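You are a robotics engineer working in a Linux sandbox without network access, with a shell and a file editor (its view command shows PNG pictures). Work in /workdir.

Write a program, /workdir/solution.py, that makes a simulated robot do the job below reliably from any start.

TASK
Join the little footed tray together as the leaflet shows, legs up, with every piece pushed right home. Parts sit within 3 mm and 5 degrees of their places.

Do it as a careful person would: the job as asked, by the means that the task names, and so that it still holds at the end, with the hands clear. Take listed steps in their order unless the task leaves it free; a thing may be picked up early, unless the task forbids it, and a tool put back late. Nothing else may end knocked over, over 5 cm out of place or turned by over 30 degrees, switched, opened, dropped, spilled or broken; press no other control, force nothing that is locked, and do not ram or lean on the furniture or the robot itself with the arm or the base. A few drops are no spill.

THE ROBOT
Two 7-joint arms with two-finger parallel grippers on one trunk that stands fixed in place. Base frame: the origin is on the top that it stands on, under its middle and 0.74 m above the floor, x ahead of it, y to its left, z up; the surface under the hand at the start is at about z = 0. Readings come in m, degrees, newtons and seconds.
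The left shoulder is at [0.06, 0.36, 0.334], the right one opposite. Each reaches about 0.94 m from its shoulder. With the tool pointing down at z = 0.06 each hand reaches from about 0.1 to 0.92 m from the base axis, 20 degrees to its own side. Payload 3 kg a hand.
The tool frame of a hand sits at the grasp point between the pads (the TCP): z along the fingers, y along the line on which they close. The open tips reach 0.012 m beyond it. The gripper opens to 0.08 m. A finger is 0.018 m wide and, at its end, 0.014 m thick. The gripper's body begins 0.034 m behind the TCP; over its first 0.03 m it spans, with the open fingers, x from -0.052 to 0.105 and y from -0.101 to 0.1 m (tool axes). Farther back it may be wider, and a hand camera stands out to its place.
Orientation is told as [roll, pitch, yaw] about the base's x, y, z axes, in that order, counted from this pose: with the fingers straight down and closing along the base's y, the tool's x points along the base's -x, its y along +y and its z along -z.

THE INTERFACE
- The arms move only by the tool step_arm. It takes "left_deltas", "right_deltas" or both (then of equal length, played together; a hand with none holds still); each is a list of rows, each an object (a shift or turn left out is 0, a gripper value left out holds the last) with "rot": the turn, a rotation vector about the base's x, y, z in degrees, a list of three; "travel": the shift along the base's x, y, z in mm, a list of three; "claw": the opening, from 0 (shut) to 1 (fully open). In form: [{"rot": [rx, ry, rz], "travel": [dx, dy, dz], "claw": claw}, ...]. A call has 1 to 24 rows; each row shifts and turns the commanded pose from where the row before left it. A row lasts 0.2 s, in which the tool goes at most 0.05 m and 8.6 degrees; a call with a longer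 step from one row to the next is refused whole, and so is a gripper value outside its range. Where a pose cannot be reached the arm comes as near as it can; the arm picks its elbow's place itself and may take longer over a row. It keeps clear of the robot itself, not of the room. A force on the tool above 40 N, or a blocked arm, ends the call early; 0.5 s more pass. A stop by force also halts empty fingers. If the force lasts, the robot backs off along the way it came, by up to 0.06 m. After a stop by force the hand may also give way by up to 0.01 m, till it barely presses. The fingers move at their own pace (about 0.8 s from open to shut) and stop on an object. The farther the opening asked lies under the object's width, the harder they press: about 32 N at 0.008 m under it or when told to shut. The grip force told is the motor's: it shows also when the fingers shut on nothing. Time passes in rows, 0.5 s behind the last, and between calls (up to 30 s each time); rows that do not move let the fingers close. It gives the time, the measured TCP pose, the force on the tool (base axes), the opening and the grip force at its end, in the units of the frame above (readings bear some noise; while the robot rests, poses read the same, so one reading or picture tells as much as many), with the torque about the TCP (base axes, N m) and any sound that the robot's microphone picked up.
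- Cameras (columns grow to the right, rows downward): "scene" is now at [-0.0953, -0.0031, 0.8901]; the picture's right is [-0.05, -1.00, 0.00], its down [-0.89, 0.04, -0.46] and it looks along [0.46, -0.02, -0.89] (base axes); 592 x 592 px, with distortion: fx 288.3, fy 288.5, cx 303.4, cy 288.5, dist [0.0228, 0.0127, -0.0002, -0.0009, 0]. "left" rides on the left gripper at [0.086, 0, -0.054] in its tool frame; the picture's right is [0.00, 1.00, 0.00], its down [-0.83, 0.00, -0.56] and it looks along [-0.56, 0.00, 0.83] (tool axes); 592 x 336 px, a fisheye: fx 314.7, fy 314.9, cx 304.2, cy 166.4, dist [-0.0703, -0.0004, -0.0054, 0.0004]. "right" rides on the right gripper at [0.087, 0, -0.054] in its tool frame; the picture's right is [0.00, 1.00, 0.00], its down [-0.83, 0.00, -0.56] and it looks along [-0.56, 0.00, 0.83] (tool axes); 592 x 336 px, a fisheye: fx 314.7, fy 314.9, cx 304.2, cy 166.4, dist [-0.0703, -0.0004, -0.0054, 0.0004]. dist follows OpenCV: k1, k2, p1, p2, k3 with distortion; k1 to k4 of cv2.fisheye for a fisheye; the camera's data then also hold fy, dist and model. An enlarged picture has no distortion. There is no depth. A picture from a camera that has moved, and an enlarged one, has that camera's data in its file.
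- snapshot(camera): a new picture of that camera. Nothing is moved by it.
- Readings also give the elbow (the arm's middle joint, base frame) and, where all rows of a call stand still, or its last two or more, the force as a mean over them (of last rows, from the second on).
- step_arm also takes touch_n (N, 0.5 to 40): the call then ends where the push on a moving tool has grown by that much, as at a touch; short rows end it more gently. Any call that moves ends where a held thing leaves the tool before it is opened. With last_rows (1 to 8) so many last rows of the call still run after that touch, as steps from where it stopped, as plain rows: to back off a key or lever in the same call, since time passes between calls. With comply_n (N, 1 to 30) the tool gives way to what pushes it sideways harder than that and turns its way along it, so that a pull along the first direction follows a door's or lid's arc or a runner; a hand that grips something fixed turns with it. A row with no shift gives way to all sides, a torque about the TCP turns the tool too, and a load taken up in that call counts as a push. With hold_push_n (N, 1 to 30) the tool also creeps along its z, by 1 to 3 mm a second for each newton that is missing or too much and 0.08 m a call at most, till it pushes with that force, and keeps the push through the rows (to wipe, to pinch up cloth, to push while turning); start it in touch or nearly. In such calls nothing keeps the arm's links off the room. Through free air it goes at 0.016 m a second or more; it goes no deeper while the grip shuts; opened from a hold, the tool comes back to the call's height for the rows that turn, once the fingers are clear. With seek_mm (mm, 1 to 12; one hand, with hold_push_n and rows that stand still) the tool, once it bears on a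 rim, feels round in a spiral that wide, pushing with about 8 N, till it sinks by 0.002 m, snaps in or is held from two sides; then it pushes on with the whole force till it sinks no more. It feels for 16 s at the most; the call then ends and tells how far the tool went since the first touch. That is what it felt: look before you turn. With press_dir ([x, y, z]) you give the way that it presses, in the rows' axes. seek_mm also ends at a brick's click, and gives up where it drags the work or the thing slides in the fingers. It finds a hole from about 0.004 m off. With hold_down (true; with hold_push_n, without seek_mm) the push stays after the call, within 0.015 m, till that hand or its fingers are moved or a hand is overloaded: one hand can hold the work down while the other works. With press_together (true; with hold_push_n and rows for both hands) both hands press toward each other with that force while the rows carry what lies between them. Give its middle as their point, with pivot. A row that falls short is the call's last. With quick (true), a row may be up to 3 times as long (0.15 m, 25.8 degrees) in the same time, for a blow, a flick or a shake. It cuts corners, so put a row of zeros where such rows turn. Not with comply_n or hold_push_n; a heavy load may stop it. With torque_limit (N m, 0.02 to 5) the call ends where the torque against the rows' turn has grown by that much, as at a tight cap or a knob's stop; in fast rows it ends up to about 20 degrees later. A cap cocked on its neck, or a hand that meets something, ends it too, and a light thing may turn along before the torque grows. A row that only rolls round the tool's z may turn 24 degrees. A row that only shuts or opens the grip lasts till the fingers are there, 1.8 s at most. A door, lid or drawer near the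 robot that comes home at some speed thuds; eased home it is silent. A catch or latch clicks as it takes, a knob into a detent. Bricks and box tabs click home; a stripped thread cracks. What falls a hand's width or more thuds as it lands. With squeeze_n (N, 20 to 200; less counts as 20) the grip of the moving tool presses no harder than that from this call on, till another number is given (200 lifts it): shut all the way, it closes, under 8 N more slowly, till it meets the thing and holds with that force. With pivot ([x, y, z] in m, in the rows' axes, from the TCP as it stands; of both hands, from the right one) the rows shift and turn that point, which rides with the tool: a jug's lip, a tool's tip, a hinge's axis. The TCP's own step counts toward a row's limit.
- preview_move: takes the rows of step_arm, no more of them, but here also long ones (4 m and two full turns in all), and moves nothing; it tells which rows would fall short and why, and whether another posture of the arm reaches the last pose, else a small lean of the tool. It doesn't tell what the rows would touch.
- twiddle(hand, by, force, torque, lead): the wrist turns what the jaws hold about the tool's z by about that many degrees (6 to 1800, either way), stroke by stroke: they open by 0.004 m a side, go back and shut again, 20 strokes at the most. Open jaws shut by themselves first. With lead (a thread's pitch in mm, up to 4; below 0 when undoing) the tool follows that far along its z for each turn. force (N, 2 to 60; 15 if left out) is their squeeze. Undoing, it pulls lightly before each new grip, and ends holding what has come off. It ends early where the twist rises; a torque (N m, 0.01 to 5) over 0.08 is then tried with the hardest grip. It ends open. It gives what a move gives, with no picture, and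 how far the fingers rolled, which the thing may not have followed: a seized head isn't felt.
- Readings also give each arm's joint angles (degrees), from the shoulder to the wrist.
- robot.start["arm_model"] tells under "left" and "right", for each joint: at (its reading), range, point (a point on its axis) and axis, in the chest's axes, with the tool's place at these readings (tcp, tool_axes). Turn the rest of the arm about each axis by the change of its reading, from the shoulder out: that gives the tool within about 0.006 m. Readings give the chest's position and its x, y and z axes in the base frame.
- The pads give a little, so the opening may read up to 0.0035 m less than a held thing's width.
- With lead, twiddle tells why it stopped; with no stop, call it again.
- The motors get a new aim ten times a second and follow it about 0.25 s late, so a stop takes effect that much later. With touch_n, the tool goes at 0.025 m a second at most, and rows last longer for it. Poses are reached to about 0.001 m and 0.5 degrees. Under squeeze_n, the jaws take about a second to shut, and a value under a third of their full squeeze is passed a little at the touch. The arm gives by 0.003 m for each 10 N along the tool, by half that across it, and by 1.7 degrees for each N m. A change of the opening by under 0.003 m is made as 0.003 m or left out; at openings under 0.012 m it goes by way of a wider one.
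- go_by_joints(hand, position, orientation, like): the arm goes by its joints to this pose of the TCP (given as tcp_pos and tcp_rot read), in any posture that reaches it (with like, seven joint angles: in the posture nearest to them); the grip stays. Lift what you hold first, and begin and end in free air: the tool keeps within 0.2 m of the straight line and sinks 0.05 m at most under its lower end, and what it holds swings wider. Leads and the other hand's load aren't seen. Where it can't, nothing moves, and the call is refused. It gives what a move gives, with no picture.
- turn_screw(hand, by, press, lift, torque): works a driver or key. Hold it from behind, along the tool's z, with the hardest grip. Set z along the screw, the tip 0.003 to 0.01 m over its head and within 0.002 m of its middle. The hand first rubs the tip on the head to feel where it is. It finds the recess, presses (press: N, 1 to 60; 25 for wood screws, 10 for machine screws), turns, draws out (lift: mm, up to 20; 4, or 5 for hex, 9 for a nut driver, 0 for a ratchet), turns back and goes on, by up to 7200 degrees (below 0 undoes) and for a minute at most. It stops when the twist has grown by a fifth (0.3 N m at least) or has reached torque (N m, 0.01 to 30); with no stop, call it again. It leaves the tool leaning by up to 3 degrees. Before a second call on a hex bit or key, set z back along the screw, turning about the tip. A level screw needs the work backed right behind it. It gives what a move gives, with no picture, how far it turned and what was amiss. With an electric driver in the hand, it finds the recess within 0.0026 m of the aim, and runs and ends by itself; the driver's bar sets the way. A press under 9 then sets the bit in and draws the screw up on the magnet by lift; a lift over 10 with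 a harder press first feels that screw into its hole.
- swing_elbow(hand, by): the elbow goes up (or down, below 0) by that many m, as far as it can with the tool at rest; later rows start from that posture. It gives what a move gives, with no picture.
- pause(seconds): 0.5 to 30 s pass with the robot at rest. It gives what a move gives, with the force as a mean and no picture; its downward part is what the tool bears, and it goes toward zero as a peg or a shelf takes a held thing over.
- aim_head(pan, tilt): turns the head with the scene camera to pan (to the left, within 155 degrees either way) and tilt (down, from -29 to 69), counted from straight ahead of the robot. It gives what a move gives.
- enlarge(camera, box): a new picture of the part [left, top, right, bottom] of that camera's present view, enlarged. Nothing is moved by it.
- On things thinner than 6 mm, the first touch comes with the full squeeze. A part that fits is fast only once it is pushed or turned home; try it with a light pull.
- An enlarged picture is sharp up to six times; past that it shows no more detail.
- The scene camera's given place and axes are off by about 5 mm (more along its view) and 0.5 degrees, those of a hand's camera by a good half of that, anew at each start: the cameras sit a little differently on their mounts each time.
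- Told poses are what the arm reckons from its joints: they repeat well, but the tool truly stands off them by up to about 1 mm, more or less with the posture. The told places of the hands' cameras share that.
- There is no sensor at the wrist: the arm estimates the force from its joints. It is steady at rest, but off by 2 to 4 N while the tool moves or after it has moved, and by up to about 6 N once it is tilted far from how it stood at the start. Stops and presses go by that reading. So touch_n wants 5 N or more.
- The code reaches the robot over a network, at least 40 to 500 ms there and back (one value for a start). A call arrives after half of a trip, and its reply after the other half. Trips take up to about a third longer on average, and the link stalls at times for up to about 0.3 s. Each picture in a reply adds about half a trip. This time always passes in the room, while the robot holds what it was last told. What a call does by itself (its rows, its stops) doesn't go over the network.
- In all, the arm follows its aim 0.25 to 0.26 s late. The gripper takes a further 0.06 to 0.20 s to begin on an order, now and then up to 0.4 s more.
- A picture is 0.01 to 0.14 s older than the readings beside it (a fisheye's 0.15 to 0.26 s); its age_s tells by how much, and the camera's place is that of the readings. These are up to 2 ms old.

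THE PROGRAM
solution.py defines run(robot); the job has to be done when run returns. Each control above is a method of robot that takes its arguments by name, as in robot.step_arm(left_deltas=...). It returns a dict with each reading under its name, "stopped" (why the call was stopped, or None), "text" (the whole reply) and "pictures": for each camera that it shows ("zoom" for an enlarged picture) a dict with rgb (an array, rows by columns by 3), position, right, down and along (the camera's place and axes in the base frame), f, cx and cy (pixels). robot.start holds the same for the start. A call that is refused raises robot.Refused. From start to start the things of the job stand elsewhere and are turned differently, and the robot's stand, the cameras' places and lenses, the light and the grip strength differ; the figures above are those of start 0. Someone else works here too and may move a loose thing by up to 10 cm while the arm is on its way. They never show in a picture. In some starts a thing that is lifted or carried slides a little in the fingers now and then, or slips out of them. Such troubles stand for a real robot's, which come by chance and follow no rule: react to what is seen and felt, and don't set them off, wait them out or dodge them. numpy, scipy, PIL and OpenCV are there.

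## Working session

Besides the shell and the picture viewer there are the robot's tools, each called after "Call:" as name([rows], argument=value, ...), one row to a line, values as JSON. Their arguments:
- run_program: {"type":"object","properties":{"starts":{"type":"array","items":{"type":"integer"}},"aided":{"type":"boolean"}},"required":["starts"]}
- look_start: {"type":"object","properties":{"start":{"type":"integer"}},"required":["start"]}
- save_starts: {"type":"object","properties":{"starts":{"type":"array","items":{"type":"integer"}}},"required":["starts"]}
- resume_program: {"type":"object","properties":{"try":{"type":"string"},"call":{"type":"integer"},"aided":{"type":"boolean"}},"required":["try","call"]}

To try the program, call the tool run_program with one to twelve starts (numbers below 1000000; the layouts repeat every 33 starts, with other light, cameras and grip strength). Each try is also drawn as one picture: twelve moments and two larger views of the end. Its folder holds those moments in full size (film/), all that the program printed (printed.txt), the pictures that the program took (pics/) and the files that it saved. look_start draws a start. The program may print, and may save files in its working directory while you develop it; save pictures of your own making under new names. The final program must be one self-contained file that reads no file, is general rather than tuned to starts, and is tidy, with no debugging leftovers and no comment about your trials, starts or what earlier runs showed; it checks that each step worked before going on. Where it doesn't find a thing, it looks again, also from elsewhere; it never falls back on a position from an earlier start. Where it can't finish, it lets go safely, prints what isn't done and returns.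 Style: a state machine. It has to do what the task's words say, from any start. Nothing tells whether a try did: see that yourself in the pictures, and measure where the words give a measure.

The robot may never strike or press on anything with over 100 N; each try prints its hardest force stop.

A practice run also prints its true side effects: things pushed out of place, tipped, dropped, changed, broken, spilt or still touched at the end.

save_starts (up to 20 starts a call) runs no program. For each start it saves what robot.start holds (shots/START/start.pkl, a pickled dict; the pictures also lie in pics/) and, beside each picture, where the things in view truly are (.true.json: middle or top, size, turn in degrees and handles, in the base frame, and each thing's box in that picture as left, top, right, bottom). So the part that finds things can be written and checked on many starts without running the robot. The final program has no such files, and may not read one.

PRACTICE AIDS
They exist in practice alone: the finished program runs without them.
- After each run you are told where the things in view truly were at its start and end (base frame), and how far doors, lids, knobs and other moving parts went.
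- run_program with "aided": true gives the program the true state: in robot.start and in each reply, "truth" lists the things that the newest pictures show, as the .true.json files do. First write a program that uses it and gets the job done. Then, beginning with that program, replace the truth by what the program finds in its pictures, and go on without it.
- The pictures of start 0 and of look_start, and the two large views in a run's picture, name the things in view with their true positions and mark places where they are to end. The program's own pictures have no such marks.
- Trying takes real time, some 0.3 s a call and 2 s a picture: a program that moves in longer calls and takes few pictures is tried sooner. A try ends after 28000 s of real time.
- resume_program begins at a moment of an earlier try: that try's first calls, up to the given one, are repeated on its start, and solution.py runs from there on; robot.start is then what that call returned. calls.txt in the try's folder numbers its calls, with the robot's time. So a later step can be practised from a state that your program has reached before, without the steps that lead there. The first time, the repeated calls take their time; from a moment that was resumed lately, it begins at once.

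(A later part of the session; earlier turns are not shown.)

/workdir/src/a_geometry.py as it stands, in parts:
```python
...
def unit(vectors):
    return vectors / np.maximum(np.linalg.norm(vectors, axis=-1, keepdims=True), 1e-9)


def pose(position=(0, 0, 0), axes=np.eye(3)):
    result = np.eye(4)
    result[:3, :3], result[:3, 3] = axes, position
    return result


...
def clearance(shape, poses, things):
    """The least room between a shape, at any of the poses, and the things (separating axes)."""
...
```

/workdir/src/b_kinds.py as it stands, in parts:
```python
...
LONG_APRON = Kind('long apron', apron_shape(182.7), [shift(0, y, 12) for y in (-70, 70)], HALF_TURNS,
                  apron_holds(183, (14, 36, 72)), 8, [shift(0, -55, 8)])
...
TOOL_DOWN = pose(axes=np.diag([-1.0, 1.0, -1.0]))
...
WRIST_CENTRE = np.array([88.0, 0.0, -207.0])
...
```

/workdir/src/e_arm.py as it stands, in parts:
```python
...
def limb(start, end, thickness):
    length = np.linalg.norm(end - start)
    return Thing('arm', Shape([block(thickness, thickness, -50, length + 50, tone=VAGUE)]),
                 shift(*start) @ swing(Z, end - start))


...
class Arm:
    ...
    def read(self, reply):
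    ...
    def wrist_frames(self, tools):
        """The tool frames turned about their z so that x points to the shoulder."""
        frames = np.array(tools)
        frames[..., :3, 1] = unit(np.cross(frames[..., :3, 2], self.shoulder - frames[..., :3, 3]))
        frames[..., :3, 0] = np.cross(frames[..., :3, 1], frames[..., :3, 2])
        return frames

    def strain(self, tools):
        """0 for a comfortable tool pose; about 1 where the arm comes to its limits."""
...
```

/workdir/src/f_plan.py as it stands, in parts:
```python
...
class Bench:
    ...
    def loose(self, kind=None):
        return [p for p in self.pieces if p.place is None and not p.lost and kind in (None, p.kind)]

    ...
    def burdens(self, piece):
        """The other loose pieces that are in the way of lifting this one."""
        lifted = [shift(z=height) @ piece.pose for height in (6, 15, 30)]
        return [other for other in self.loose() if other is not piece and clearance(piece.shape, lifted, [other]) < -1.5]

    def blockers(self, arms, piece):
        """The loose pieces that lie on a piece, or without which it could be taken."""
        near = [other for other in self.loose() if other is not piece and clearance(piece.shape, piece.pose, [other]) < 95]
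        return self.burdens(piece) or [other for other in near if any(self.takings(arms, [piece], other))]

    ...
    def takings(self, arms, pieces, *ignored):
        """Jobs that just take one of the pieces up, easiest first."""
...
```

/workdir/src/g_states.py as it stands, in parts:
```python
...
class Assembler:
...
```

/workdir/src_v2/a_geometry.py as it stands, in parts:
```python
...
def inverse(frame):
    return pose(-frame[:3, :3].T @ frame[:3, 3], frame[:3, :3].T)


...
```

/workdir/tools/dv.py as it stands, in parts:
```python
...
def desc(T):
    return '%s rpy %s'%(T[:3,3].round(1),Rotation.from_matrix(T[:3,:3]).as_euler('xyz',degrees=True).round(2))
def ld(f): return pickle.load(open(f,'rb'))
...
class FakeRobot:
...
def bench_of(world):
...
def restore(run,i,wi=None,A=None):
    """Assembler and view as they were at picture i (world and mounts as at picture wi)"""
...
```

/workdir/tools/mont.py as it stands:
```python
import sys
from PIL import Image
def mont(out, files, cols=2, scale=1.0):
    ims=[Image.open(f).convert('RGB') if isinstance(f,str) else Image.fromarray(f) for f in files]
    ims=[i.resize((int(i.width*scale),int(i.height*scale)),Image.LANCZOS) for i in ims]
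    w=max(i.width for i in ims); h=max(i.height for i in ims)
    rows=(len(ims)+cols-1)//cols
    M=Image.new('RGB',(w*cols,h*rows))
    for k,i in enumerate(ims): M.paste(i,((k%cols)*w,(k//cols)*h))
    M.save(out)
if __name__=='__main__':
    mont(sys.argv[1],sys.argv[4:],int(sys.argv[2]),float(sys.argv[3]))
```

```bash
cd /workdir && cat src/a_geometry.py src/b_kinds.py
```

```text
"""Joins the little footed tray, legs up, in the order of its leaflet.

Lengths are in millimetres, angles in degrees and poses are 4x4 matrices in the base frame.
Every thing has a block model whose edges are fitted to the pictures; the same models keep the
hands clear. A state machine (class Assembler) takes the pieces one by one from look to check.
"""
import itertools
from collections import Counter, namedtuple
from contextlib import suppress
from functools import lru_cache

import cv2
import numpy as np
from numpy.linalg import inv as inverse
from scipy import ndimage
from scipy.optimize import linear_sum_assignment
from scipy.spatial import Delaunay
from scipy.spatial.transform import Rotation

# ---------------------------------------------------------------------------------------------
# Geometry
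# ---------------------------------------------------------------------------------------------

X, Y, Z = np.eye(3)


def unit(vectors):
    return vectors / np.maximum(np.linalg.norm(vectors, axis=-1, keepdims=True), 1e-9)


def pose(position=(0, 0, 0), axes=np.eye(3)):
    result = np.eye(4)
    result[:3, :3], result[:3, 3] = axes, position
    return result


def shift(x=0.0, y=0.0, z=0.0):
    return pose((x, y, z))


def motion(twist):
    """The pose for a shift (first three numbers) and a rotation vector (last three)."""
    return pose(twist[:3], Rotation.from_rotvec(twist[3:], degrees=True).as_matrix())


def turn(axis, angle):
    return motion(np.r_[0, 0, 0, np.asarray(axis) * angle])


def transform(frame, points):
    return points @ frame[:3, :3].T + frame[:3, 3]


def difference(start, end):
    """Shift and rotation vector, in base axes, that lead from one pose to the other."""
    rotation = Rotation.from_matrix(end[:3, :3] @ start[:3, :3].T)
    return np.r_[end[:3, 3] - start[:3, 3], rotation.as_rotvec(degrees=True)]


def displaced(frame, twist):
    """The pose after a shift and a rotation about its own origin, both in base axes."""
    return pose(frame[:3, 3] + twist[:3], motion(twist)[:3, :3] @ frame[:3, :3])


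def apart(first, second):
    """Distance and angle between two poses."""
    return np.linalg.norm(difference(first, second).reshape(2, 3), axis=1)


def angle_between(first, second):
    return np.degrees(np.arccos(np.clip(unit(first) @ unit(second), -1, 1)))


def swing(start, end):
    """The shortest rotation that takes one direction to the other."""
    return turn(unit(np.cross(start, end)), angle_between(start, end))


def heading(vector):
    return np.degrees(np.arctan2(vector[1], vector[0]))


def wrapped(angle, middle=0.0):
    return (angle - middle + 180) % 360 - 180 + middle


def levelled(frame):
    """The pose that stands flat on the table below the given one."""
    return shift(*frame[:2, 3]) @ turn(Z, heading(frame[:3, 0]))


def ramp(value, low, high):
    return np.clip((value - low) / (high - low), 0, 1)


# ---------------------------------------------------------------------------------------------
# Block models
# ---------------------------------------------------------------------------------------------

PLAIN, VAGUE, RED = 0.0, 0.5, 1.0  # how red a surface looks; the pieces are lacquered red


def block(length, width, bottom, top, x=0.0, y=0.0, tone=RED):
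    return [x - length / 2, y - width / 2, bottom, x + length / 2, y + width / 2, top, tone]


def loop(corners):
    return list(zip(corners, corners[1:] + corners[:1]))


def rim(box, z):
    x0, y0, _, x1, y1 = box[:5]
    return loop([(x0, y0, z), (x1, y0, z), (x1, y1, z), (x0, y1, z)])


def wireframe(box):
    bottom, top = rim(box, box[2]), rim(box, box[5])
    return bottom + top + [(low[0], high[0]) for low, high in zip(bottom, top)]


class Shape:
    """Axis-parallel blocks, and points along the lines that show as edges in a picture."""

    def __init__(self, blocks, lines=(), slack=1.0):
        self.blocks = np.array(blocks, float)
        self.low, self.high, self.tones = self.blocks[:, :3], self.blocks[:, 3:6], self.blocks[:, 6]
        self.bounds = self.low.min(0), self.high.max(0)
        self.middle = np.mean(self.bounds, 0)
        self.corners = np.array(list(itertools.product(*np.transpose(self.bounds))))
        self.lines = np.array(lines, float).reshape(-1, 2, 3)
        self.slack = slack  # how deep a line may lie within the blocks
        points, tangents = [], []
        for start, end in self.lines:
            count = int(np.clip(np.sqrt(np.linalg.norm(end - start)) * 1.5, 2, 22))
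            points += [start + (end - start) * (k + 1) / (count + 1) for k in range(count)]
            tangents += [unit(end - start)] * count
        self.points, self.tangents = np.reshape(points, (-1, 3)), np.reshape(tangents, (-1, 3))


class Thing:
    def __init__(self, name, shape, where):
        self.name, self.shape, self.pose = name, shape, where

    @property
    def middle(self):
        return transform(self.pose, self.shape.middle)


def move_together(things, where):
    """Puts the first thing at a pose; the others keep their places on it."""
    change = where @ inverse(things[0].pose)
    for thing in things:
        thing.pose = change @ thing.pose


def merged(things):
    """One shape, in the first thing's frame, for things that stand square to each other."""
    blocks, lines = [], []
    for thing in things:
        shape, where = thing.shape, inverse(things[0].pose) @ thing.pose
        ends = transform(where, shape.low), transform(where, shape.high)
        blocks.append(np.c_[np.minimum(*ends), np.maximum(*ends), shape.tones])
        lines.append(transform(where, shape.lines))
    return Shape(np.concatenate(blocks), np.concatenate(lines), slack=2.0)


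def entry_depths(origin, rays, low, high):
    """Where each ray enters each block; infinite where it misses."""
    steps = 1 / np.where(np.abs(rays) < 1e-9, 1e-9, rays)
    near, far = 0.0, np.inf
    for axis in range(3):
        first = steps[:, axis, None] * (low[:, axis] - origin[axis])
        second = steps[:, axis, None] * (high[:, axis] - origin[axis])
        near = np.maximum(near, np.minimum(first, second))
        far = np.minimum(far, np.maximum(first, second))
    return np.where(near < far, near, np.inf)


def cast(origin, rays, things):
    """Depth and tone of what each ray meets first."""
    depth, tone = np.full(len(rays), np.inf), np.full(len(rays), PLAIN)
    for thing in things:
        shape = thing.shape
        start, local = transform(inverse(thing.pose), origin), rays @ thing.pose[:3, :3]
        outer = entry_depths(start, local, shape.bounds[0][None], shape.bounds[1][None])[:, 0]
        index = np.flatnonzero(outer < depth)
        depths = entry_depths(start, local[index], shape.low, shape.high)
        nearer = depths.min(1) < depth[index]
        depth[index[nearer]] = depths.min(1)[nearer]
        tone[index[nearer]] = shape.tones[depths.argmin(1)[nearer]]
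    return depth, tone


def within(points, things):
    """Which of the points lie inside a thing."""
    inside = np.zeros(points.shape[:-1], bool)
    for thing in things:
        shape, local = thing.shape, transform(inverse(thing.pose).astype(points.dtype), points)
        near = ((local > shape.bounds[0]) & (local < shape.bounds[1])).all(-1)
        inside[near] |= ((local[near, None] > shape.low) & (local[near, None] < shape.high)).all(-1).any(-1)
    return inside


def clearance(shape, poses, things):
    """The least room between a shape, at any of the poses, and the things (separating axes)."""
    least = 100.0
    for thing in things:
        local = inverse(thing.pose) @ np.reshape(poses, (-1, 4, 4))
        corners = shape.corners @ local[:, :3, :3].transpose(0, 2, 1) + local[:, None, :3, 3]
        low, high = thing.shape.bounds
        local = local[np.maximum(corners.min(1) - high, low - corners.max(1)).max(1) < least]
        if not len(local):
            continue
        own = local[:, :3, :3].transpose(0, 2, 1)
        fixed = np.broadcast_to(np.eye(3), own.shape)
        crossed = unit(np.cross(own[:, :, None], fixed[:, None])).reshape(-1, 9, 3)
        axes = np.concatenate([own, fixed, crossed], 1).transpose(0, 2, 1)
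        middles = (shape.low + shape.high) / 2 @ own + local[:, None, :3, 3]
        radii = (shape.high - shape.low) / 2 @ np.abs(own @ axes)
        other_middles = (thing.shape.low + thing.shape.high) / 2 @ axes
        other_radii = (thing.shape.high - thing.shape.low) / 2 @ np.abs(axes)
        gaps = np.abs((middles @ axes)[:, :, None] - other_middles[:, None])
        gaps -= radii[:, :, None] + other_radii[:, None]
        usable = np.linalg.norm(axes, axis=1)[:, None, None] > 0.5
        least = min(least, np.where(usable, gaps, -np.inf).max(3).min())
    return least


# ---------------------------------------------------------------------------------------------
# The tray, its boards and its leaflet. A shape's origin is the middle of its underside.
# ---------------------------------------------------------------------------------------------

APRON_PROFILE = ((0, .12, .2, .31, .4, .49, .6, .75, .85, 1),
                 (33.3, 31.4, 29.2, 32.1, 33.4, 32.7, 30.6, 36.2, 38.5, 39.9))


def panel_shape():
    plate = block(269.7, 203.6, 0, 20)
    holes = [block(12.5, 12.5, 19, 20.05, x, y, VAGUE) for x in (-103, 103) for y in (-70, 70)]
    holes += [block(159.6, 8, 19, 20.05, 0, y, VAGUE) for y in (-70, 70)]
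    holes += [block(8, 93.8, 19, 20.05, x, 0, VAGUE) for x in (-103, 103)]
    return Shape([plate] + holes, [line for box in [plate] + holes for line in rim(box, 20)])


def apron_shape(length):
    half = [(share * length / 2, height) for share, height in zip(*APRON_PROFILE)]
    top = [(-x, height) for x, height in half[:0:-1]] + half
    tongue = block(length - 24, 8, 0, 8, tone=PLAIN)
    blocks = [block(x1 - x0, 8, 8, (z0 + z1) / 2, (x0 + x1) / 2)
              for (x0, z0), (x1, z1) in zip(top, top[1:])]
    lines = rim(tongue, 0)
    for y in (-4, 4):
        lines += loop([(-length / 2, y, 8.8)] + [(x, y, z) for x, z in top] + [(length / 2, y, 8.8)])
        lines += [((x, y, 0), (x, y, 8)) for x in (tongue[0], tongue[3])]
    for x in (-length / 2, length / 2):
        for z in (8.8, half[-1][1]):
            lines += [((x, -4, z), (x, 0, z)), ((x, 0, z), (x, 4, z))] * 2
    return Shape(blocks + [tongue], lines, slack=3.0)


def leg_shape():
    blocks = [block(12, 12, 0, 8, tone=PLAIN), block(21.2, 21.2, 8.6, 62.5), block(16, 16, 62.5, 106.8),
              block(10, 10, 106.8, 119.6, tone=PLAIN)]
    return Shape(blocks, [line for box in blocks for line in wireframe(box)])


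def bar_shape(length, width, height, hole, spacing):
    bar = block(length, width, 0, height)
    holes = [block(hole, hole, -0.05, height + 0.05, x, 0, VAGUE) for x in (-spacing, spacing)]
    rims = [line for box in holes for z in (0, height) for line in rim(box, z)]
    return Shape([bar] + holes, wireframe(bar) + rims)


def board_shape():
    plate = block(269.7, 284.2, 0, 7.6, tone=PLAIN)
    rests = [(8, 22, 16, 50, 116), (10, 37, 16, 71, 55), (26, 26, 18, 100, -2)]
    rests += [(12, 6.5, 17, x, y + cheek) for x, y in ((50, -55), (30, -112)) for cheek in (-7.75, 7.75)]
    blocks = [block(length, width, 8, top, side * x, y, PLAIN)
              for length, width, top, x, y in rests for side in (-1, 1)]
    return Shape([plate] + blocks, rim(plate, 7.6))


def leaflet_shape():
    plate = block(420, 193, 0, 4, tone=VAGUE)
    steps = np.linspace((-96.5, 2), (55, 263), 33)
    sheet = [[-210, y0 + 1, z0, 210, y1 + 3, z1, VAGUE] for (y0, z0), (y1, z1) in zip(steps, steps[1:])]
    edges = loop([(-210, -96.5, 2), (210, -96.5, 2), (210, 55, 263), (-210, 55, 263)])
    edges += [((-210, 96.5, 4), (210, 96.5, 4))] + [((x, -20, 4), (x, 96.5, 4)) for x in (-210, 210)]
    edges += [((x, 90, 4), (x, 50, 130)) for x in (-126, 126)]
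    return Shape([plate] + sheet, edges, slack=400.0)


PANEL, BOARD, LEAFLET = panel_shape(), board_shape(), leaflet_shape()
TRAY_SPACE = Shape([block(262, 196, 20, 140)])

# A hold: the axis that the fingers close along, the point between them, the width there, and a
# cost. Long pieces are best held off their middle, so that the hand's camera sees their near end.
Hold = namedtuple('Hold', 'axis point width cost')


class Kind:
    """One sort of piece: its shape, its places on the panel and how it may be held."""

    def __init__(self, name, shape, places, symmetries, holds, entry, shelf=(), long_axis=X):
        self.name, self.shape, self.places, self.symmetries = name, shape, places, symmetries
        self.holds = holds
        self.entry = entry  # how far above its place it first meets the joint
        self.bite = 0.62 * entry  # from this height down, the joint guides it
        self.shelf = shelf  # where such pieces are laid out on a board
        self.long_axis = long_axis
        self.footed = all(spin[2, 2] > 0 for spin in symmetries)  # it stands on a tongue or a tenon


def row_of_holds(axis, height, width, offsets):
    return [Hold(axis, np.array([side * x, 0, height]), width, 0.15 * rank + (x > 60))
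            for rank, x in enumerate(offsets) for side in (-1, 1)]


def apron_holds(length, offsets):
    return row_of_holds(Y, 24.0, 8, offsets) + row_of_holds(Z, 16.5, 33, [0.2 * length])


def bar_holds(width, height, offsets):
    return row_of_holds(Y, height / 2, width, offsets) + row_of_holds(Z, height / 2, height, offsets)


HALF_TURNS = [np.eye(4), turn(Z, 180)]
QUARTER_TURNS = [turn(Z, angle) for angle in (0, 90, 180, 270)]
CROSSWISE = turn(Z, 90)


def either_way_up(height):
    return HALF_TURNS + [spin @ shift(z=height) @ turn(X, 180) for spin in HALF_TURNS]


LONG_APRON = Kind('long apron', apron_shape(182.7), [shift(0, y, 12) for y in (-70, 70)], HALF_TURNS,
                  apron_holds(183, (14, 36, 72)), 8, [shift(0, -55, 8)])
SHORT_APRON = Kind('short apron', apron_shape(116.7), [shift(x, 0, 12) @ CROSSWISE for x in (-103, 103)],
                   HALF_TURNS, apron_holds(117, (2, 24, 36)), 8, [shift(0, -112, 8)])
LEG = Kind('leg', leg_shape(), [shift(x, y, 12) for x in (-103, 103) for y in (-70, 70)], QUARTER_TURNS,
           [Hold(axis, np.array([0, 0, z]), width, cost) for axis in (X, Y)
            for z, width, cost in ((95.0, 16, 0), (80.0, 16, 0.3), (40.0, 22, 0.5))],
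           8, [shift(x, -2, 10) for x in (-100, 100)], long_axis=Z)
STRETCHER = Kind('stretcher', bar_shape(237.6, 26.7, 10.5, 17, 103), [shift(0, y, 75.6) for y in (-70, 70)],
                 either_way_up(10.5), bar_holds(26.7, 10.5, (40, 50, 60, 2, 85, 107)), 57, [shift(0, 55, 16.4)])
RUNNER = Kind('foot runner', bar_shape(189.6, 21.9, 13.8, 10.6, 70),
              [shift(x, 0, 120.3) @ CROSSWISE for x in (-103, 103)],
              either_way_up(13.8), bar_holds(21.9, 13.8, (4, 18, 32, 46, 82)), 13)
LEAFLET_ORDER = (LONG_APRON, SHORT_APRON, LEG, STRETCHER, RUNNER)
RUNNER_REST = shift(0, 116, 16)  # a runner may have rolled off it
LOADED_BOARD = merged([Thing('board', BOARD, np.eye(4))]
                      + [Thing(kind.name, kind.shape, where) for kind in LEAFLET_ORDER for where in kind.shelf])


class Piece(Thing):
    def __init__(self, kind, where, lost=False):
        super().__init__(kind.name, kind.shape, where)
        self.kind, self.lost = kind, lost
        self.place = None  # its number among the kind's places, once it is joined
        self.failures = 0


# ---------------------------------------------------------------------------------------------
# The robot's own body
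# ---------------------------------------------------------------------------------------------

FULL_OPENING = 80.0
FINGER_TIP = 12.0
TOOL_DOWN = pose(axes=np.diag([-1.0, 1.0, -1.0]))
HAND_CAMERA = np.array([86.0, 0.0, -54.0])
HAND_CAMERA_AXIS = np.array([-0.563, 0.0, 0.827])

PALM = Shape([block(46, 202, -105, -34, tone=VAGUE), block(64, 64, -110, -88, tone=VAGUE),
              block(90, 90, -200, -106, tone=VAGUE), block(66, 160, -146, -106, 55, tone=VAGUE),
              block(36, 28, -81, -43, 93, tone=VAGUE), block(62, 16, -98, -63, 53, tone=VAGUE),
              block(32, 36, -79, -40, -38, tone=VAGUE)])
WRIST_CENTRE = np.array([88.0, 0.0, -207.0])
WRIST = Shape([block(200, 160, -290, -145, 55, tone=VAGUE), block(55, 130, -330, -190, 177, tone=VAGUE),
               block(55, 130, -380, -240, 232, tone=VAGUE)])  # its x points to the shoulder


@lru_cache(maxsize=None)
def fingers_shape(gap):
    return Shape([block(18, thickness, top, bottom, 0, side * (gap + thickness) / 2, PLAIN)
                  for thickness, top, bottom in ((14, -12, FINGER_TIP), (21, -22, -12), (27, -34, -22))
                  for side in (-1, 1)])


@lru_cache(maxsize=None)
def pad_shapes(gap):
    """The parts of the two pads that have to lie on a piece for a sure hold."""
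    return [Shape([block(10, 2, -12, FINGER_TIP - 4.5, 0, side * gap / 2)]) for side in (-1, 1)]


TABLE = Thing('table', Shape([block(4000, 4000, -100, 0, tone=PLAIN)]), np.eye(4))
ARM_BASES = [(60, -360), (60, 360)]
TRUNK = Thing('trunk', Shape([block(130, 130, 0, 420, tone=VAGUE)]
                             + [block(230, 190, 0, 140, x - 40, y, VAGUE) for x, y in ARM_BASES]
                             + [block(150, 150, 140, 420, x, y, VAGUE) for x, y in ARM_BASES]), np.eye(4))
```

```bash
cd /workdir && ls runs/028_start41; grep -n "leant\|Setback\|DROP\|Joined" runs/028_start41/log.txt | cut -c1-220; cat tools/dv.py tools/sh.py
```

```text
calls.txt
film
film.png
log.pkl
log.txt
pics
printed.txt
solution.py
106:Joined a long apron.
180:Joined a long apron.
226:DROP short apron [ 664.7 -102.9  150.3] [179.9   0.  -94.4] gap 0.0
227:Setback: the right arm was stopped: test drop of a short apron.
337:Joined a short apron.
423:Joined a short apron.
499:Joined a leg.
540:Joined a leg.
552:DROP leg [499.4  84.6 179.5] [179.9  -0.6  86.3] gap 0.0
553:Setback: the left arm was stopped: test drop of a leg.
679:Joined a leg.
713:    r [458.7  70.  120.8] [ 1.3 75.1 86.9] F[-1.7 -1.6 -0.9] gap 79.8 j[59 82  2] right hand out of reach, approached as far as the arm can: row 1 (row 1: the arm is stretched; short by 0.008 m and 0.0 degrees) | the
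714:Setback: the right arm was stopped: stopped in row 2 (right hand): the arm was blocked (upper arm on something outside); the commanded pose is now the measured one.
716:    r [458.7  71.4 122.5] [ 0.9 74.9 86.6] F[-1.4 -1.   0.4] gap 79.8 j[59 84  2] right hand out of reach, approached as far as the arm can: row 1 (row 1: the arm is stretched; short by 0.009 m and 0.0 degrees) | the
828:DROP stretcher [517.5   6.9 180. ] [180.    0.3 176. ] gap 0.0
829:Setback: the right arm was stopped: test drop of a stretcher.
983:Joined a stretcher.
1114:Joined a stretcher.
1209:Joined a foot runner.
1223:Setback: the right arm was stopped: stopped in row 4 (right hand): the held thing left the tool; the commanded pose is now the measured one.
1300:Setback: the left arm was stopped: stopped in row 4 (left hand): the held thing left the tool; the commanded pose is now the measured one.
1386:Setback: the fingers missed the foot runner.
1548:Joined a foot runner.
# offline helpers: load the program's pieces and draw fits
import glob,pickle,sys,json,time
sys.path.insert(0,'/workdir/tools')
from mont import mont
exec(compile(''.join(open(f).read() for f in sorted(glob.glob('/workdir/src/[a-y]_*.py'))),'main','exec'))
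np.set_printoptions(precision=2,suppress=True,linewidth=160)
def draw(view,things,scenery=(),scale=1):
    im=np.clip(view.image[...,:3],0,255).astype(np.uint8).copy()
    if scale!=1: im=cv2.resize(im,None,fx=scale,fy=scale,interpolation=cv2.INTER_CUBIC)
    for e in visible_edges([view],list(things),list(scenery)):
        e.scan(3); m=e.likelihoods(np.zeros(len(e.points)),1.1).max(1)
        for u,k in zip(e.pixels,m):
            u=(u+.5)*scale-.5
            cv2.circle(im,(int(u[0]*16),int(u[1]*16)),16,(0,255,0) if k>.4 else (255,255,0) if k>.15 else (0,120,255),-1,cv2.LINE_AA,4)
    return im
def desc(T):
    return '%s rpy %s'%(T[:3,3].round(1),Rotation.from_matrix(T[:3,:3]).as_euler('xyz',degrees=True).round(2))
def ld(f): return pickle.load(open(f,'rb'))
def pic(f): return list(ld(f)['pictures'].values())[0]
def tool_of(s,h): return pose(np.array(s[h+'_tcp_pos'])*1000,Rotation.from_euler('xyz',s[h+'_tcp_rot'],degrees=True).as_matrix())@TOOL_DOWN
KINDS={k.name:k for k in LEAFLET_ORDER}
class FakeRobot:
    class Refused(Exception): pass
    def __init__(s,start): s.start=start if "pictures" in start else dict(start,pictures=ld("/workdir/shots/0/start.pkl")["pictures"])
_logs={}
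def log_of(run):
    f=(glob.glob('/workdir/runs/%s/log.pkl'%run) or glob.glob('/workdir/runs/%s*/log.pkl'%run))[0]
    if f not in _logs: _logs[f]=ld(f)
    return _logs[f]
def bench_of(world):
    b=Bench()
    for name,T,place,lost,loaded in world:
        if name=='panel': b.panel=Thing(name,PANEL,T.copy())
        elif name=='leaflet': b.leaflet=Thing(name,LEAFLET,T.copy())
        elif name=='board': b.boards.append(Thing(name,LOADED_BOARD if loaded else BOARD,T.copy()))
        else:
            p=Piece(KINDS[name],T.copy()); p.place=place; p.lost=lost; b.pieces.append(p)
    return b
def restore(run,i,wi=None,A=None):
    """Assembler and view as they were at picture i (world and mounts as at picture wi)"""
    L=log_of(run); e=L['pics'][i]; w=L['pics'][i if wi is None else wi]
    if A is None:
        A=Assembler(FakeRobot(L['start'])); A.bench=bench_of(w['world'])
        for m,x in zip([a.mount_error for a in A.rig.arms]+[A.rig.scene_error],w['mounts']): m[:]=x
    for a,(T,gap,el,held,grip) in zip(A.rig.arms,e['arms']):
        a.pose=a.aim=T; a.gap=gap; a.elbow=el; a.held=A.bench.pieces[held] if grip is not None and held is not None else None; a.grip=grip
    A.rig.picture=lambda *a:e["picture"]; A.rig.call=lambda *a,**k:None
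    v=A.rig.scene_view() if e['camera']=='scene' else A.rig.hand_view(A.rig.arms[e["camera"]=="right"])
    return A,v
def show(run,ids,after=0,cols=2,scale=1,out='/workdir/view/a.png',dots=True):
    ims=[]
    for i in ids:
        A,v=restore(run,i,min(i+after,len(log_of(run)['pics'])-1)); ims.append(draw(v,A.bench.things() if dots and A.bench.things() else [TABLE],scale=scale))
    mont(out,ims,cols,1)
exec(open('/workdir/tools/dv.py').read())
# sh.py run after cols scale ids...   (after<0: no dots)
show(sys.argv[1],[int(x) for x in sys.argv[5:]],max(int(sys.argv[2]),0),int(sys.argv[3]),float(sys.argv[4]),dots=int(sys.argv[2])>=0)
```

```bash
cd /workdir && sed -n 679,740p runs/028_start41/log.txt | cut -c1-330; grep -n "leant" -r runs/028_start41/printed.txt runs/028_start41/calls.txt | head; tail -5 runs/028_start41/printed.txt | cut -c1-600
```

```text
Joined a leg.
[choose] t=728 cpu=82 
[approach] t=728 cpu=82 right leg cost 0.10 open 36 place 2
   pic 74 right
   track leg 1 q 0.74 [ 0.9  0.1 -0.2 -0.  -0.   0. ] sd 0.8
   track leg 1 q 0.73 [ 1.3 -2.1  1.1  0.1  0.  -0. ] sd 5.0
[grasp] t=733 cpu=82 
    r [649.8 133.  154.5] [  0.6 -14.9 102.1] F[ 1.1 -0.7  1.1] gap 36.0 j[17 53 30] 
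    r [640.8 165.8  28.9] [  0.6 -14.9 102.1] F[ 1.  -1.   1.6] gap 36.2 j[23 68 26] 
    r [640.7 165.9  28.9] [  0.6 -14.9 102.1] F[ 1.  -0.8  1.6] gap 15.0 j[23 68 26] 
    r [640.8 165.8  49.3] [  0.6 -14.9 102. ] F[2.2 0.  0.5] gap 15.0 j[23 66 27] 
[carry] t=744 cpu=82 
[line_up] t=750 cpu=83 
   pic 75 right
   track panel 8 q 0.68 [-0.2  0.1 -1.  -0.1  0.1 -0.2] sd 0.8
   track panel 8 q 0.69 [-0.3 -0.  -1.2 -0.2  0.2 -0.2] sd 5.0
   pic 76 scene
   track leg 1 q 0.69 [ 0.2 -0.1 -0.5  0.  -0.1 -0. ] sd 0.5
   track leg 1 q 0.70 [ 0.6 -0.1 -0.9  0.1 -0.1 -0.1] sd 5.0
[insert] t=751 cpu=83 
    r [453.6  23.8 154.1] [ 0.9 75.4 86.7] F[-0.3 -1.9  1.8] gap 15.0 j[53 58  7] 
      off [-1.68, 2.71, 45.7, -0.28, 0.11, -0.12] view -94
    r [453.2  23.9 128.3] [ 0.8 75.5 86.7] F[-0.5 -0.8  1.2] gap 15.0 j[53 61  7] 
      off [-2.03, 2.63, 19.91, -0.38, 0.09, -0.03] view -94
    r [455.1  20.9 119.5] [ 0.8 75.4 86.7] F[-0.4 -0.8  1.3] gap 15.0 j[53 62  7] 
      off [-0.12, -0.2, 11.1, -0.28, 0.09, -0.03] view -94
    r [455.2  20.9 119.5] [ 0.8 75.4 86.7] F[-0.4 -0.8  1.4] gap 15.0 j[53 62  7] 
      off [-0.02, -0.2, 11.1, -0.28, 0.09, -0.03] view -94
    r [455.   21.3 108.9] [ 1.2 75.5 87. ] F[-2.1 -1.   7.4] gap 15.0 j[53 63  7] 
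      off [-0.41, 0.04, 0.51, -0.37, 0.19, -0.11] view -95
   height left 0.5
[press] t=760 cpu=83 
[release] t=762 cpu=83 
    r [457.6  56.6 116.6] [ 1.  75.6 86.8] F[-0.2 -1.3  0.3] gap 29.0 j[56 73  5] 
    r [458.7  70.  120.8] [ 1.3 75.1 86.9] F[-1.7 -1.6 -0.9] gap 79.8 j[59 82  2] right hand out of reach, approached as far as the arm can: row 1 (row 1: the arm is stretched; short by 0.008 m and 0.0 degrees) | the right upper arm leant on something,
Setback: the right arm was stopped: stopped in row 2 (right hand): the arm was blocked (upper arm on something outside); the commanded pose is now the measured one.
[recover] t=768 cpu=83 
    r [458.7  71.4 122.5] [ 0.9 74.9 86.6] F[-1.4 -1.   0.4] gap 79.8 j[59 84  2] right hand out of reach, approached as far as the arm can: row 1 (row 1: the arm is stretched; short by 0.009 m and 0.0 degrees) | the right upper arm leant on something,
[search] t=769 cpu=83 
    r [688.6 -20.7 306.8] [   2.7   -1.8 -169.3] F[ 2.1 -1.6  0.7] gap 79.8 j[ 8 37 30] hardest press of base, trunk or arm so far: 38 N | stops so far: 1
    r [698.  -27.1 313.5] [  -0.1   -0.2 -165. ] F[-0.8 -0.9  0.2] gap 79.8 j[ 6 36 31] hardest press of base, trunk or arm so far: 38 N | stops so far: 1
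   pic 77 right
    r [ 512.8 -211.2  313.1] [-0.2 -0.3 74.9] F[ 0.6 -1.3  0.5] gap 79.8 j[ -4 -12  21] hardest press of base, trunk or arm so far: 38 N | stops so far: 1
   pic 78 right
    r [445.6  39.8 313.3] [  0.1  -0.4 -44.7] F[ 2.6 -1.1  0.6] gap 79.8 j[ 5  3 42] hardest press of base, trunk or arm so far: 38 N | stops so far: 1
   pic 79 right
   track panel 8 q 0.67 [-0.4  0.   0.1  0.1  0.2  0.2] sd 0.8
   track panel 8 q 0.67 [-0.4  0.1  0.1  0.1  0.2  0.2] sd 5.0
   track board 1 q 0.86 [ 0.4 -0.1 -0.3  0.   0.1  0.1] sd 0.8
   track board 1 q 0.87 [ 0.4 -0.1 -0.3  0.   0.1  0.1] sd 5.0
   track board 1 q 0.84 [-0.1 -0.4 -0.2 -0.  -0.   0. ] sd 0.8
   track board 1 q 0.84 [-0.1 -0.4 -0.2 -0.  -0.   0. ] sd 5.0
   track long apron 1 q 0.74 [ 0.4 -0.   0.1 -0.1  0.  -0. ] sd 0.8
   track long apron 1 q 0.74 [ 0.4 -0.3  0.  -1.1  0.1 -0.1] sd 3.0
   misfit long apron xy 0.4 z -0.0..0.1
   track short apron 1 q 0.59 [ 0.1  0.1 -0.1  0.  -0.   0.1] sd 0.8
   track short apron 1 q 0.60 [ 0.1  0.2 -0.1  0.6 -0.1  0.4] sd 3.0
   misfit short apron xy 0.3 z -0.1..-0.1
   track leg 1 q 0.64 [-0.1  0.   0.1 -0.   0.  -0. ] sd 0.8
   track leg 1 q 0.64 [-0.1  0.1  0.2 -1.   0.1 -0.1] sd 3.0
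   misfit leg xy 0.2 z -0.1..-0.1
   track leg 1 q 0.65 [ 0.7 -1.5  0.4  0.  -0.1 -0.2] sd 0.8
runs/028_start41/printed.txt:8:768 the right upper arm leant on something, up to 40 N
runs/028_start41/printed.txt:9:769 the right upper arm leant on something, up to 7 N
Setback: the fingers missed the foot runner.
The tray is joined.
271 heard: thud
768 the right upper arm leant on something, up to 40 N
769 the right upper arm leant on something, up to 7 N
```

View /workdir/runs/028_start41/film.png

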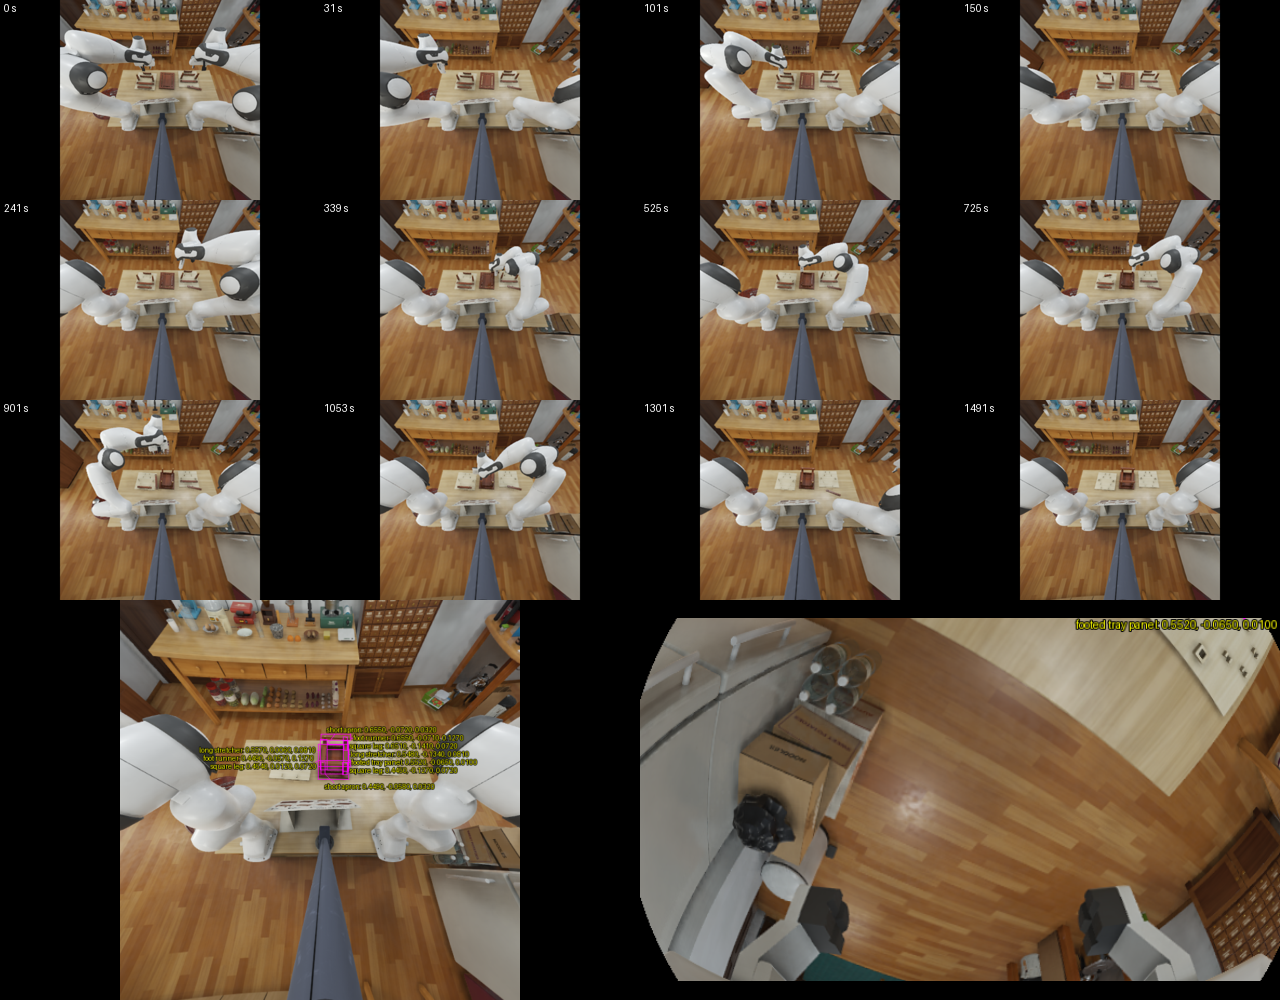

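```bash
cd /workdir && cat > t34.py <<'EOF'
exec(open('/workdir/tools/dv.py').read())
def elbow_of(arm,tools):
    w=(arm.wrist_frames(tools)@np.r_[WRIST_CENTRE,1])[...,:3]; d=np.linalg.norm(w-arm.shoulder,axis=-1,keepdims=True); u=unit(w-arm.shoulder)
    up=unit(Z-u*u[...,2:]); a=np.clip((327**2+d**2-393**2)/(2*d),-327,327)
    return arm.shoulder+u*a+up*np.sqrt(327**2-a**2),w
errs=[]
for r in sorted(glob.glob('runs/02[2458]_*')):
    if not glob.glob(r+'/log.pkl'): continue
    L=ld(r+'/log.pkl'); A=Assembler(FakeRobot(L['start'])); b=bench_of(L['world']); least=999; lp=999
    for e in L['pics']:
        for a,(T,gap,el,held,grip) in zip(A.rig.arms,e['arms']):
            p,w=elbow_of(a,T); errs.append(np.r_[el-p,el[2]])
            if b.leaflet:
                for t in (limb(a.shoulder,el,140),limb(el,w,130)): least=min(least,clearance(t.shape,t.pose,[b.leaflet]))
                for t in (limb(a.shoulder,p,140),limb(p,w,130)): lp=min(lp,clearance(t.shape,t.pose,[b.leaflet]))
    print(r,desc(b.leaflet.pose) if b.leaflet else None,'real %.0f pred %.0f'%(least,lp))
    if r.endswith('028_start41'):
        a=A.rig.arms[1]
        for pos in ([455,21.3,108.9],[457.6,56.6,116.6],[458.7,70,120.8]):
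            T=pose(pos,Rotation.from_euler('xyz',[1.2,75.4,86.9],degrees=True).as_matrix())@TOOL_DOWN
            p,w=elbow_of(a,T); print(pos,p,np.linalg.norm(w-a.shoulder),a.strain(T),[clearance(t.shape,t.pose,[b.leaflet]) for t in (limb(a.shoulder,p,140),limb(p,w,130))])
errs=np.array(errs); print(np.percentile(errs,[0.1,1,50,99,99.9],axis=0)); m=errs[:,3]<480; print(np.percentile(errs[m],[0,1,50,99,100],axis=0),m.sum())
EOF
python t34.py
```

```text
runs/022_start11 [215.1  53.8  -0.2] rpy [-0.02 -0.28 76.51] real 65 pred 76
runs/022_start12 [240.8 -11.6  -0. ] rpy [-0.12 -0.24 73.12] real 84 pred 88
runs/022_start14 [334.1 389.3  -0.5] rpy [-0.36  0.11 48.55] real 28 pred 25
runs/022_start15 [204.7  65.2   0.5] rpy [ -0.25  -0.17 103.1 ] real 18 pred 18
runs/022_start21 [329.4 373.1  -0.8] rpy [-0.36  0.22 48.85] real 37 pred 35
runs/022_start23 [335.8 370.7  -1. ] rpy [-0.36  0.2  46.05] real 31 pred 30
runs/022_start24 [-272.2  380.8    1.7] rpy [-0.2   0.07 92.8 ] real 100 pred 100
runs/022_start7 [209.1  52.2  -0.7] rpy [-0.07 -0.35 81.3 ] real 47 pred 48
runs/022_start8 [178.7  57.8   0.2] rpy [-0.39 -0.38 95.6 ] real 22 pred 22
runs/022_start9 [220.4  24.1  -0.5] rpy [-0.11 -0.33 79.47] real 69 pred 72
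runs/024_start13 [242.8  42.2  -0.3] rpy [-0.02 -0.21 87.72] real 54 pred 57
runs/024_start16 [233.4  75.3  -0.8] rpy [ 0.04 -0.19 92.09] real 37 pred 35
runs/024_start17 [199.8  -6.   -0.4] rpy [ 0.08 -0.22 87.13] real 75 pred 75
runs/024_start18 [235.2  53.6   0.5] rpy [ -0.4   -0.07 105.65] real 46 pred 47
runs/024_start19 [241.8  64.9  -0.5] rpy [ 0.12 -0.09 95.8 ] real 35 pred 33
runs/024_start22 [225.5   2.    0.5] rpy [-0.18  0.02 96.31] real 75 pred 74
runs/024_start24 [-272.2  380.6    1.7] rpy [-0.21  0.06 92.81] real 100 pred 100
runs/024_start25 [211.3  57.   -0.7] rpy [-0.05 -0.18 81.36] real 51 pred 51
runs/024_start26 [208.7  72.4  -0.6] rpy [-0.07 -0.18 91.91] real 22 pred 21
runs/024_start27 [187.2  51.5  -0.6] rpy [-0.01 -0.22 81.87] real 29 pred 31
runs/025_start28 [168.7 -12.2  -0.7] rpy [-0.46  0.07 91.15] real 57 pred 63
runs/025_start29 [193.8  43.   -1. ] rpy [-0.06  0.06 95.24] real 36 pred 40
runs/025_start30 [193.1  41.4  -0.6] rpy [-0.16 -0.18 85.81] real 36 pred 36
runs/025_start31 [223.5   9.6  -1.1] rpy [-0.13 -0.36 77.06] real 50 pred 51
runs/025_start32 [211.8  64.   -1.1] rpy [-0.   -0.17 83.63] real 39 pred 44
runs/025_start33 [194.3  45.7   0.5] rpy [-0.43 -0.26 95.23] real 29 pred 40
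runs/025_start34 [259.3 -25.5   0. ] rpy [-0.08 -0.24 87.4 ] real 63 pred 63
runs/025_start35 [239.3 131.1   0.1] rpy [ 0.07 -0.13 94.76] real 22 pred 31
runs/028_start36 [192.1 -39.1  -0.9] rpy [ 0.02 -0.1  89.19] real 34 pred 38
runs/028_start37 [224.5  77.6  -1.3] rpy [-0.18 -0.13 98.17] real 17 pred 16
runs/028_start38 [220.1  67.6   0.1] rpy [-0.29 -0.11 78.51] real 62 pred 69
runs/028_start39 [223.1  56.5  -1. ] rpy [-0.12 -0.23 83.97] real 54 pred 54
runs/028_start40 [208.7  52.7  -0.4] rpy [-0.02 -0.21 81.24] real 48 pred 51
runs/028_start41 [178.4  59.6  -1.4] rpy [-0.24  0.06 95.31] real 25 pred 26
[455, 21.3, 108.9] [224.6  -85.77 402.33] 676.6822503533125 1.1019916760959818 [np.float64(46.936852380628125), np.float64(94.64930779493133)]
[457.6, 56.6, 116.6] [221.67 -76.3  352.38] 706.7770063700091 1.6027720745686131 [np.float64(17.20259416605799), np.float64(54.048723142689525)]
[458.7, 70, 120.8] [219.23 -75.24 311.47] 718.2164268991755 1.8362253456191195 [np.float64(-7.752504938553727), np.float64(15.619894102232706)]
runs/028_start42 [220.5  24.6   0.2] rpy [-0.24 -0.35 79.34] real 68 pred 73
runs/028_start43 [206.7   1.1  -0.9] rpy [ -0.23   0.01 100.91] real 28 pred 38
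runs/028_start44 [215.7  53.9  -0.3] rpy [-0.14 -0.23 76.69] real 55 pred 61
runs/028_start45 [241.2 -12.1  -0.7] rpy [-0.15 -0.27 72.87] real 85 pred 88
[[-152.18 -135.05 -111.31  411.  ]
 [ -80.24  -85.98  -49.71  493.98]
 [   0.5    -0.34   -1.16  655.  ]
 [  83.21   97.33    0.3   659.1 ]
 [ 115.34  184.41   11.42  660.2 ]]
[[-225.56 -223.36 -218.9   343.1 ]
 [-182.56 -158.75 -218.9   343.1 ]
 [  49.5    11.13  -32.3   453.9 ]
 [ 117.19  241.11    1.41  479.54]
 [ 118.26  241.11    1.41  479.9 ]] 52
```

```bash
cd /workdir && cat tools/ed.py; cat t33.py; grep -n "Setback\|DROP\|Joined\|^\[" runs/028_start39/log.txt | cut -c1-150 | head -70; ls runs/028_start39/pics | tail -4
```

```text
def edit(p):
    global s,path
    path='/workdir/src/'+p; s=open(path).read()
def rep(a,b,n=1):
    global s
    assert s.count(a)==n,(s.count(a),a); s=s.replace(a,b); open(path,'w').write(s)
def between(a,b,new):
    global s
    i=s.index(a); j=s.index(b,i); s=s[:i]+new+s[j:]; open(path,'w').write(s)
exec(open('/workdir/tools/dv.py').read())
L=log_of('026_start31'); n=len(L['pics'])-1
A,v=restore('026_start31',n); b=A.bench
p=b.loose(LEG)[0]; t=time.time()
for j in up_to(4,b.draggings(A.rig.arms,p)): print(j.arm.side,j.piece.name,desc(j.grasp.tool@TOOL_DOWN),(j.target-j.grasp.tool)[:3,3],time.time()-t)
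print(time.time()-t)
1:[survey] t=0 cpu=0 
10:[calibrate] t=11 cpu=8 
64:[choose] t=77 cpu=27 
65:[approach] t=77 cpu=27 right long apron cost 0.00 open 28 place 1
69:[grasp] t=102 cpu=27 
74:[carry] t=114 cpu=28 
75:[line_up] t=119 cpu=28 
82:[insert] t=120 cpu=28 
94:[press] t=134 cpu=28 
95:[release] t=135 cpu=28 
104:Joined a long apron.
105:[choose] t=144 cpu=29 
106:[inspect] t=144 cpu=29 
137:[choose] t=166 cpu=32 
139:[approach] t=182 cpu=32 left long apron cost 0.00 open 28 place 0
143:[grasp] t=189 cpu=33 
148:[carry] t=201 cpu=33 
149:DROP long apron [606.6 246.6 200.6] [-179.8   -0.2   92.5] gap 0.0
150:Setback: the left arm was stopped: test drop of a long apron.
151:[recover] t=208 cpu=33 
153:[search] t=211 cpu=33 
183:[choose] t=230 cpu=42 
184:[inspect] t=230 cpu=42 
215:[choose] t=269 cpu=46 
216:Setback: no hand can take a long apron.
217:[recover] t=283 cpu=52 
218:[search] t=283 cpu=52 
241:[choose] t=310 cpu=55 
242:[inspect] t=310 cpu=55 
273:[choose] t=346 cpu=59 
274:Setback: no hand can take a long apron.
275:[recover] t=360 cpu=65 
276:[search] t=360 cpu=65 
299:[choose] t=388 cpu=68 
300:[inspect] t=388 cpu=68 
331:[choose] t=424 cpu=72 
332:Setback: no hand can take a long apron.
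333:[recover] t=438 cpu=78 
334:[search] t=438 cpu=78 
357:[choose] t=465 cpu=81 
358:[inspect] t=465 cpu=81 
389:[choose] t=501 cpu=84 
390:Setback: no hand can take a long apron.
391:[recover] t=515 cpu=90 
392:[search] t=515 cpu=90 
415:[choose] t=542 cpu=93 
416:[inspect] t=542 cpu=93 
447:[choose] t=578 cpu=97 
448:Setback: no hand can take a long apron.
449:[recover] t=592 cpu=102 
450:[search] t=592 cpu=102 
473:[choose] t=619 cpu=105 
474:[inspect] t=619 cpu=105 
505:[choose] t=655 cpu=109 
506:Setback: no hand can take a long apron.
507:[recover] t=669 cpu=114 
508:[search] t=669 cpu=114 
531:[choose] t=696 cpu=117 
532:[inspect] t=696 cpu=117 
563:[choose] t=731 cpu=121 
564:Setback: no hand can take a long apron.
565:[recover] t=745 cpu=127 
566:[search] t=745 cpu=127 
589:[choose] t=772 cpu=129 
590:[inspect] t=772 cpu=129 
621:[choose] t=808 cpu=134 
622:Setback: no hand can take a long apron.
623:[recover] t=822 cpu=139 
624:[search] t=822 cpu=139 
647:[choose] t=850 cpu=143 
863_zoom.json
863_zoom.png
867_zoom.json
867_zoom.png
```

```bash
cd /workdir && sed -n 153,160p runs/028_start39/log.txt | cut -c1-100; grep -n "pic" runs/028_start39/log.txt | sed -n 17,26p; python tools/sh.py 028_start39 3 2 1 19 20 && cat > t35.py <<'EOF'
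exec(open('/workdir/tools/dv.py').read())
A,v=restore('028_start39',26); b=A.bench; arms=A.rig.arms
p=b.loose(LONG_APRON)[0]; print(desc(p.pose), desc(inverse(b.boards[0].pose)@p.pose),desc(inverse(b.boards[1].pose)@p.pose))
print('burdens',[q.name for q in b.burdens(p)],'blockers',[q.name for q in b.blockers(arms,p)])
near=[o for o in b.loose() if o is not p and clearance(p.shape,p.pose,[o])<95]
print([(o.name,round(clearance(p.shape,p.pose,[o]),1)) for o in near], [(o.name,round(clearance(p.shape,p.pose,[o]),1)) for o in b.boards])
print('all removed',len(list(b.takings(arms,[p],*near))))
for c in itertools.combinations(near,2):
    if any(b.takings(arms,[p],*c)): print([o.name for o in c])
EOF
python t35.py
```

```text
[search] t=211 cpu=33 
   pic 21 left
   pic 22 left
   pic 23 left
   track panel 2 q 0.78 [ 0.2  0.1  0.5 -0.1 -0.1  0.1] sd 0.8
   track panel 2 q 0.78 [ 0.2  0.1  0.5 -0.1 -0.1  0.1] sd 5.0
   track board 1 q 0.85 [-0.1  0.6 -0.3 -0.1 -0.   0. ] sd 0.8
   track board 1 q 0.85 [-0.1  0.6 -0.3 -0.1 -0.   0. ] sd 5.0
100:   pic 16 scene
107:   pic 17 right
108:   pic 18 right
109:   pic 19 right
140:   pic 20 left
154:   pic 21 left
155:   pic 22 left
156:   pic 23 left
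185:   pic 24 right
186:   pic 25 right
[561.9 231.3  12.5] rpy [-90.08  -0.07 -86.03] [ 0.1 -9.8 12.8] rpy [ -90.05    0.07 -178.19] [600.1  40.   12.2] rpy [ -90.06   -0.07 -172.95]
burdens [] blockers []
[('short apron', np.float64(57.0)), ('leg', np.float64(8.1)), ('leg', np.float64(2.5)), ('stretcher', np.float64(48.9))] [('board', np.float64(-1.0)), ('board', 100.0)]
all removed 4
['short apron', 'leg']
```

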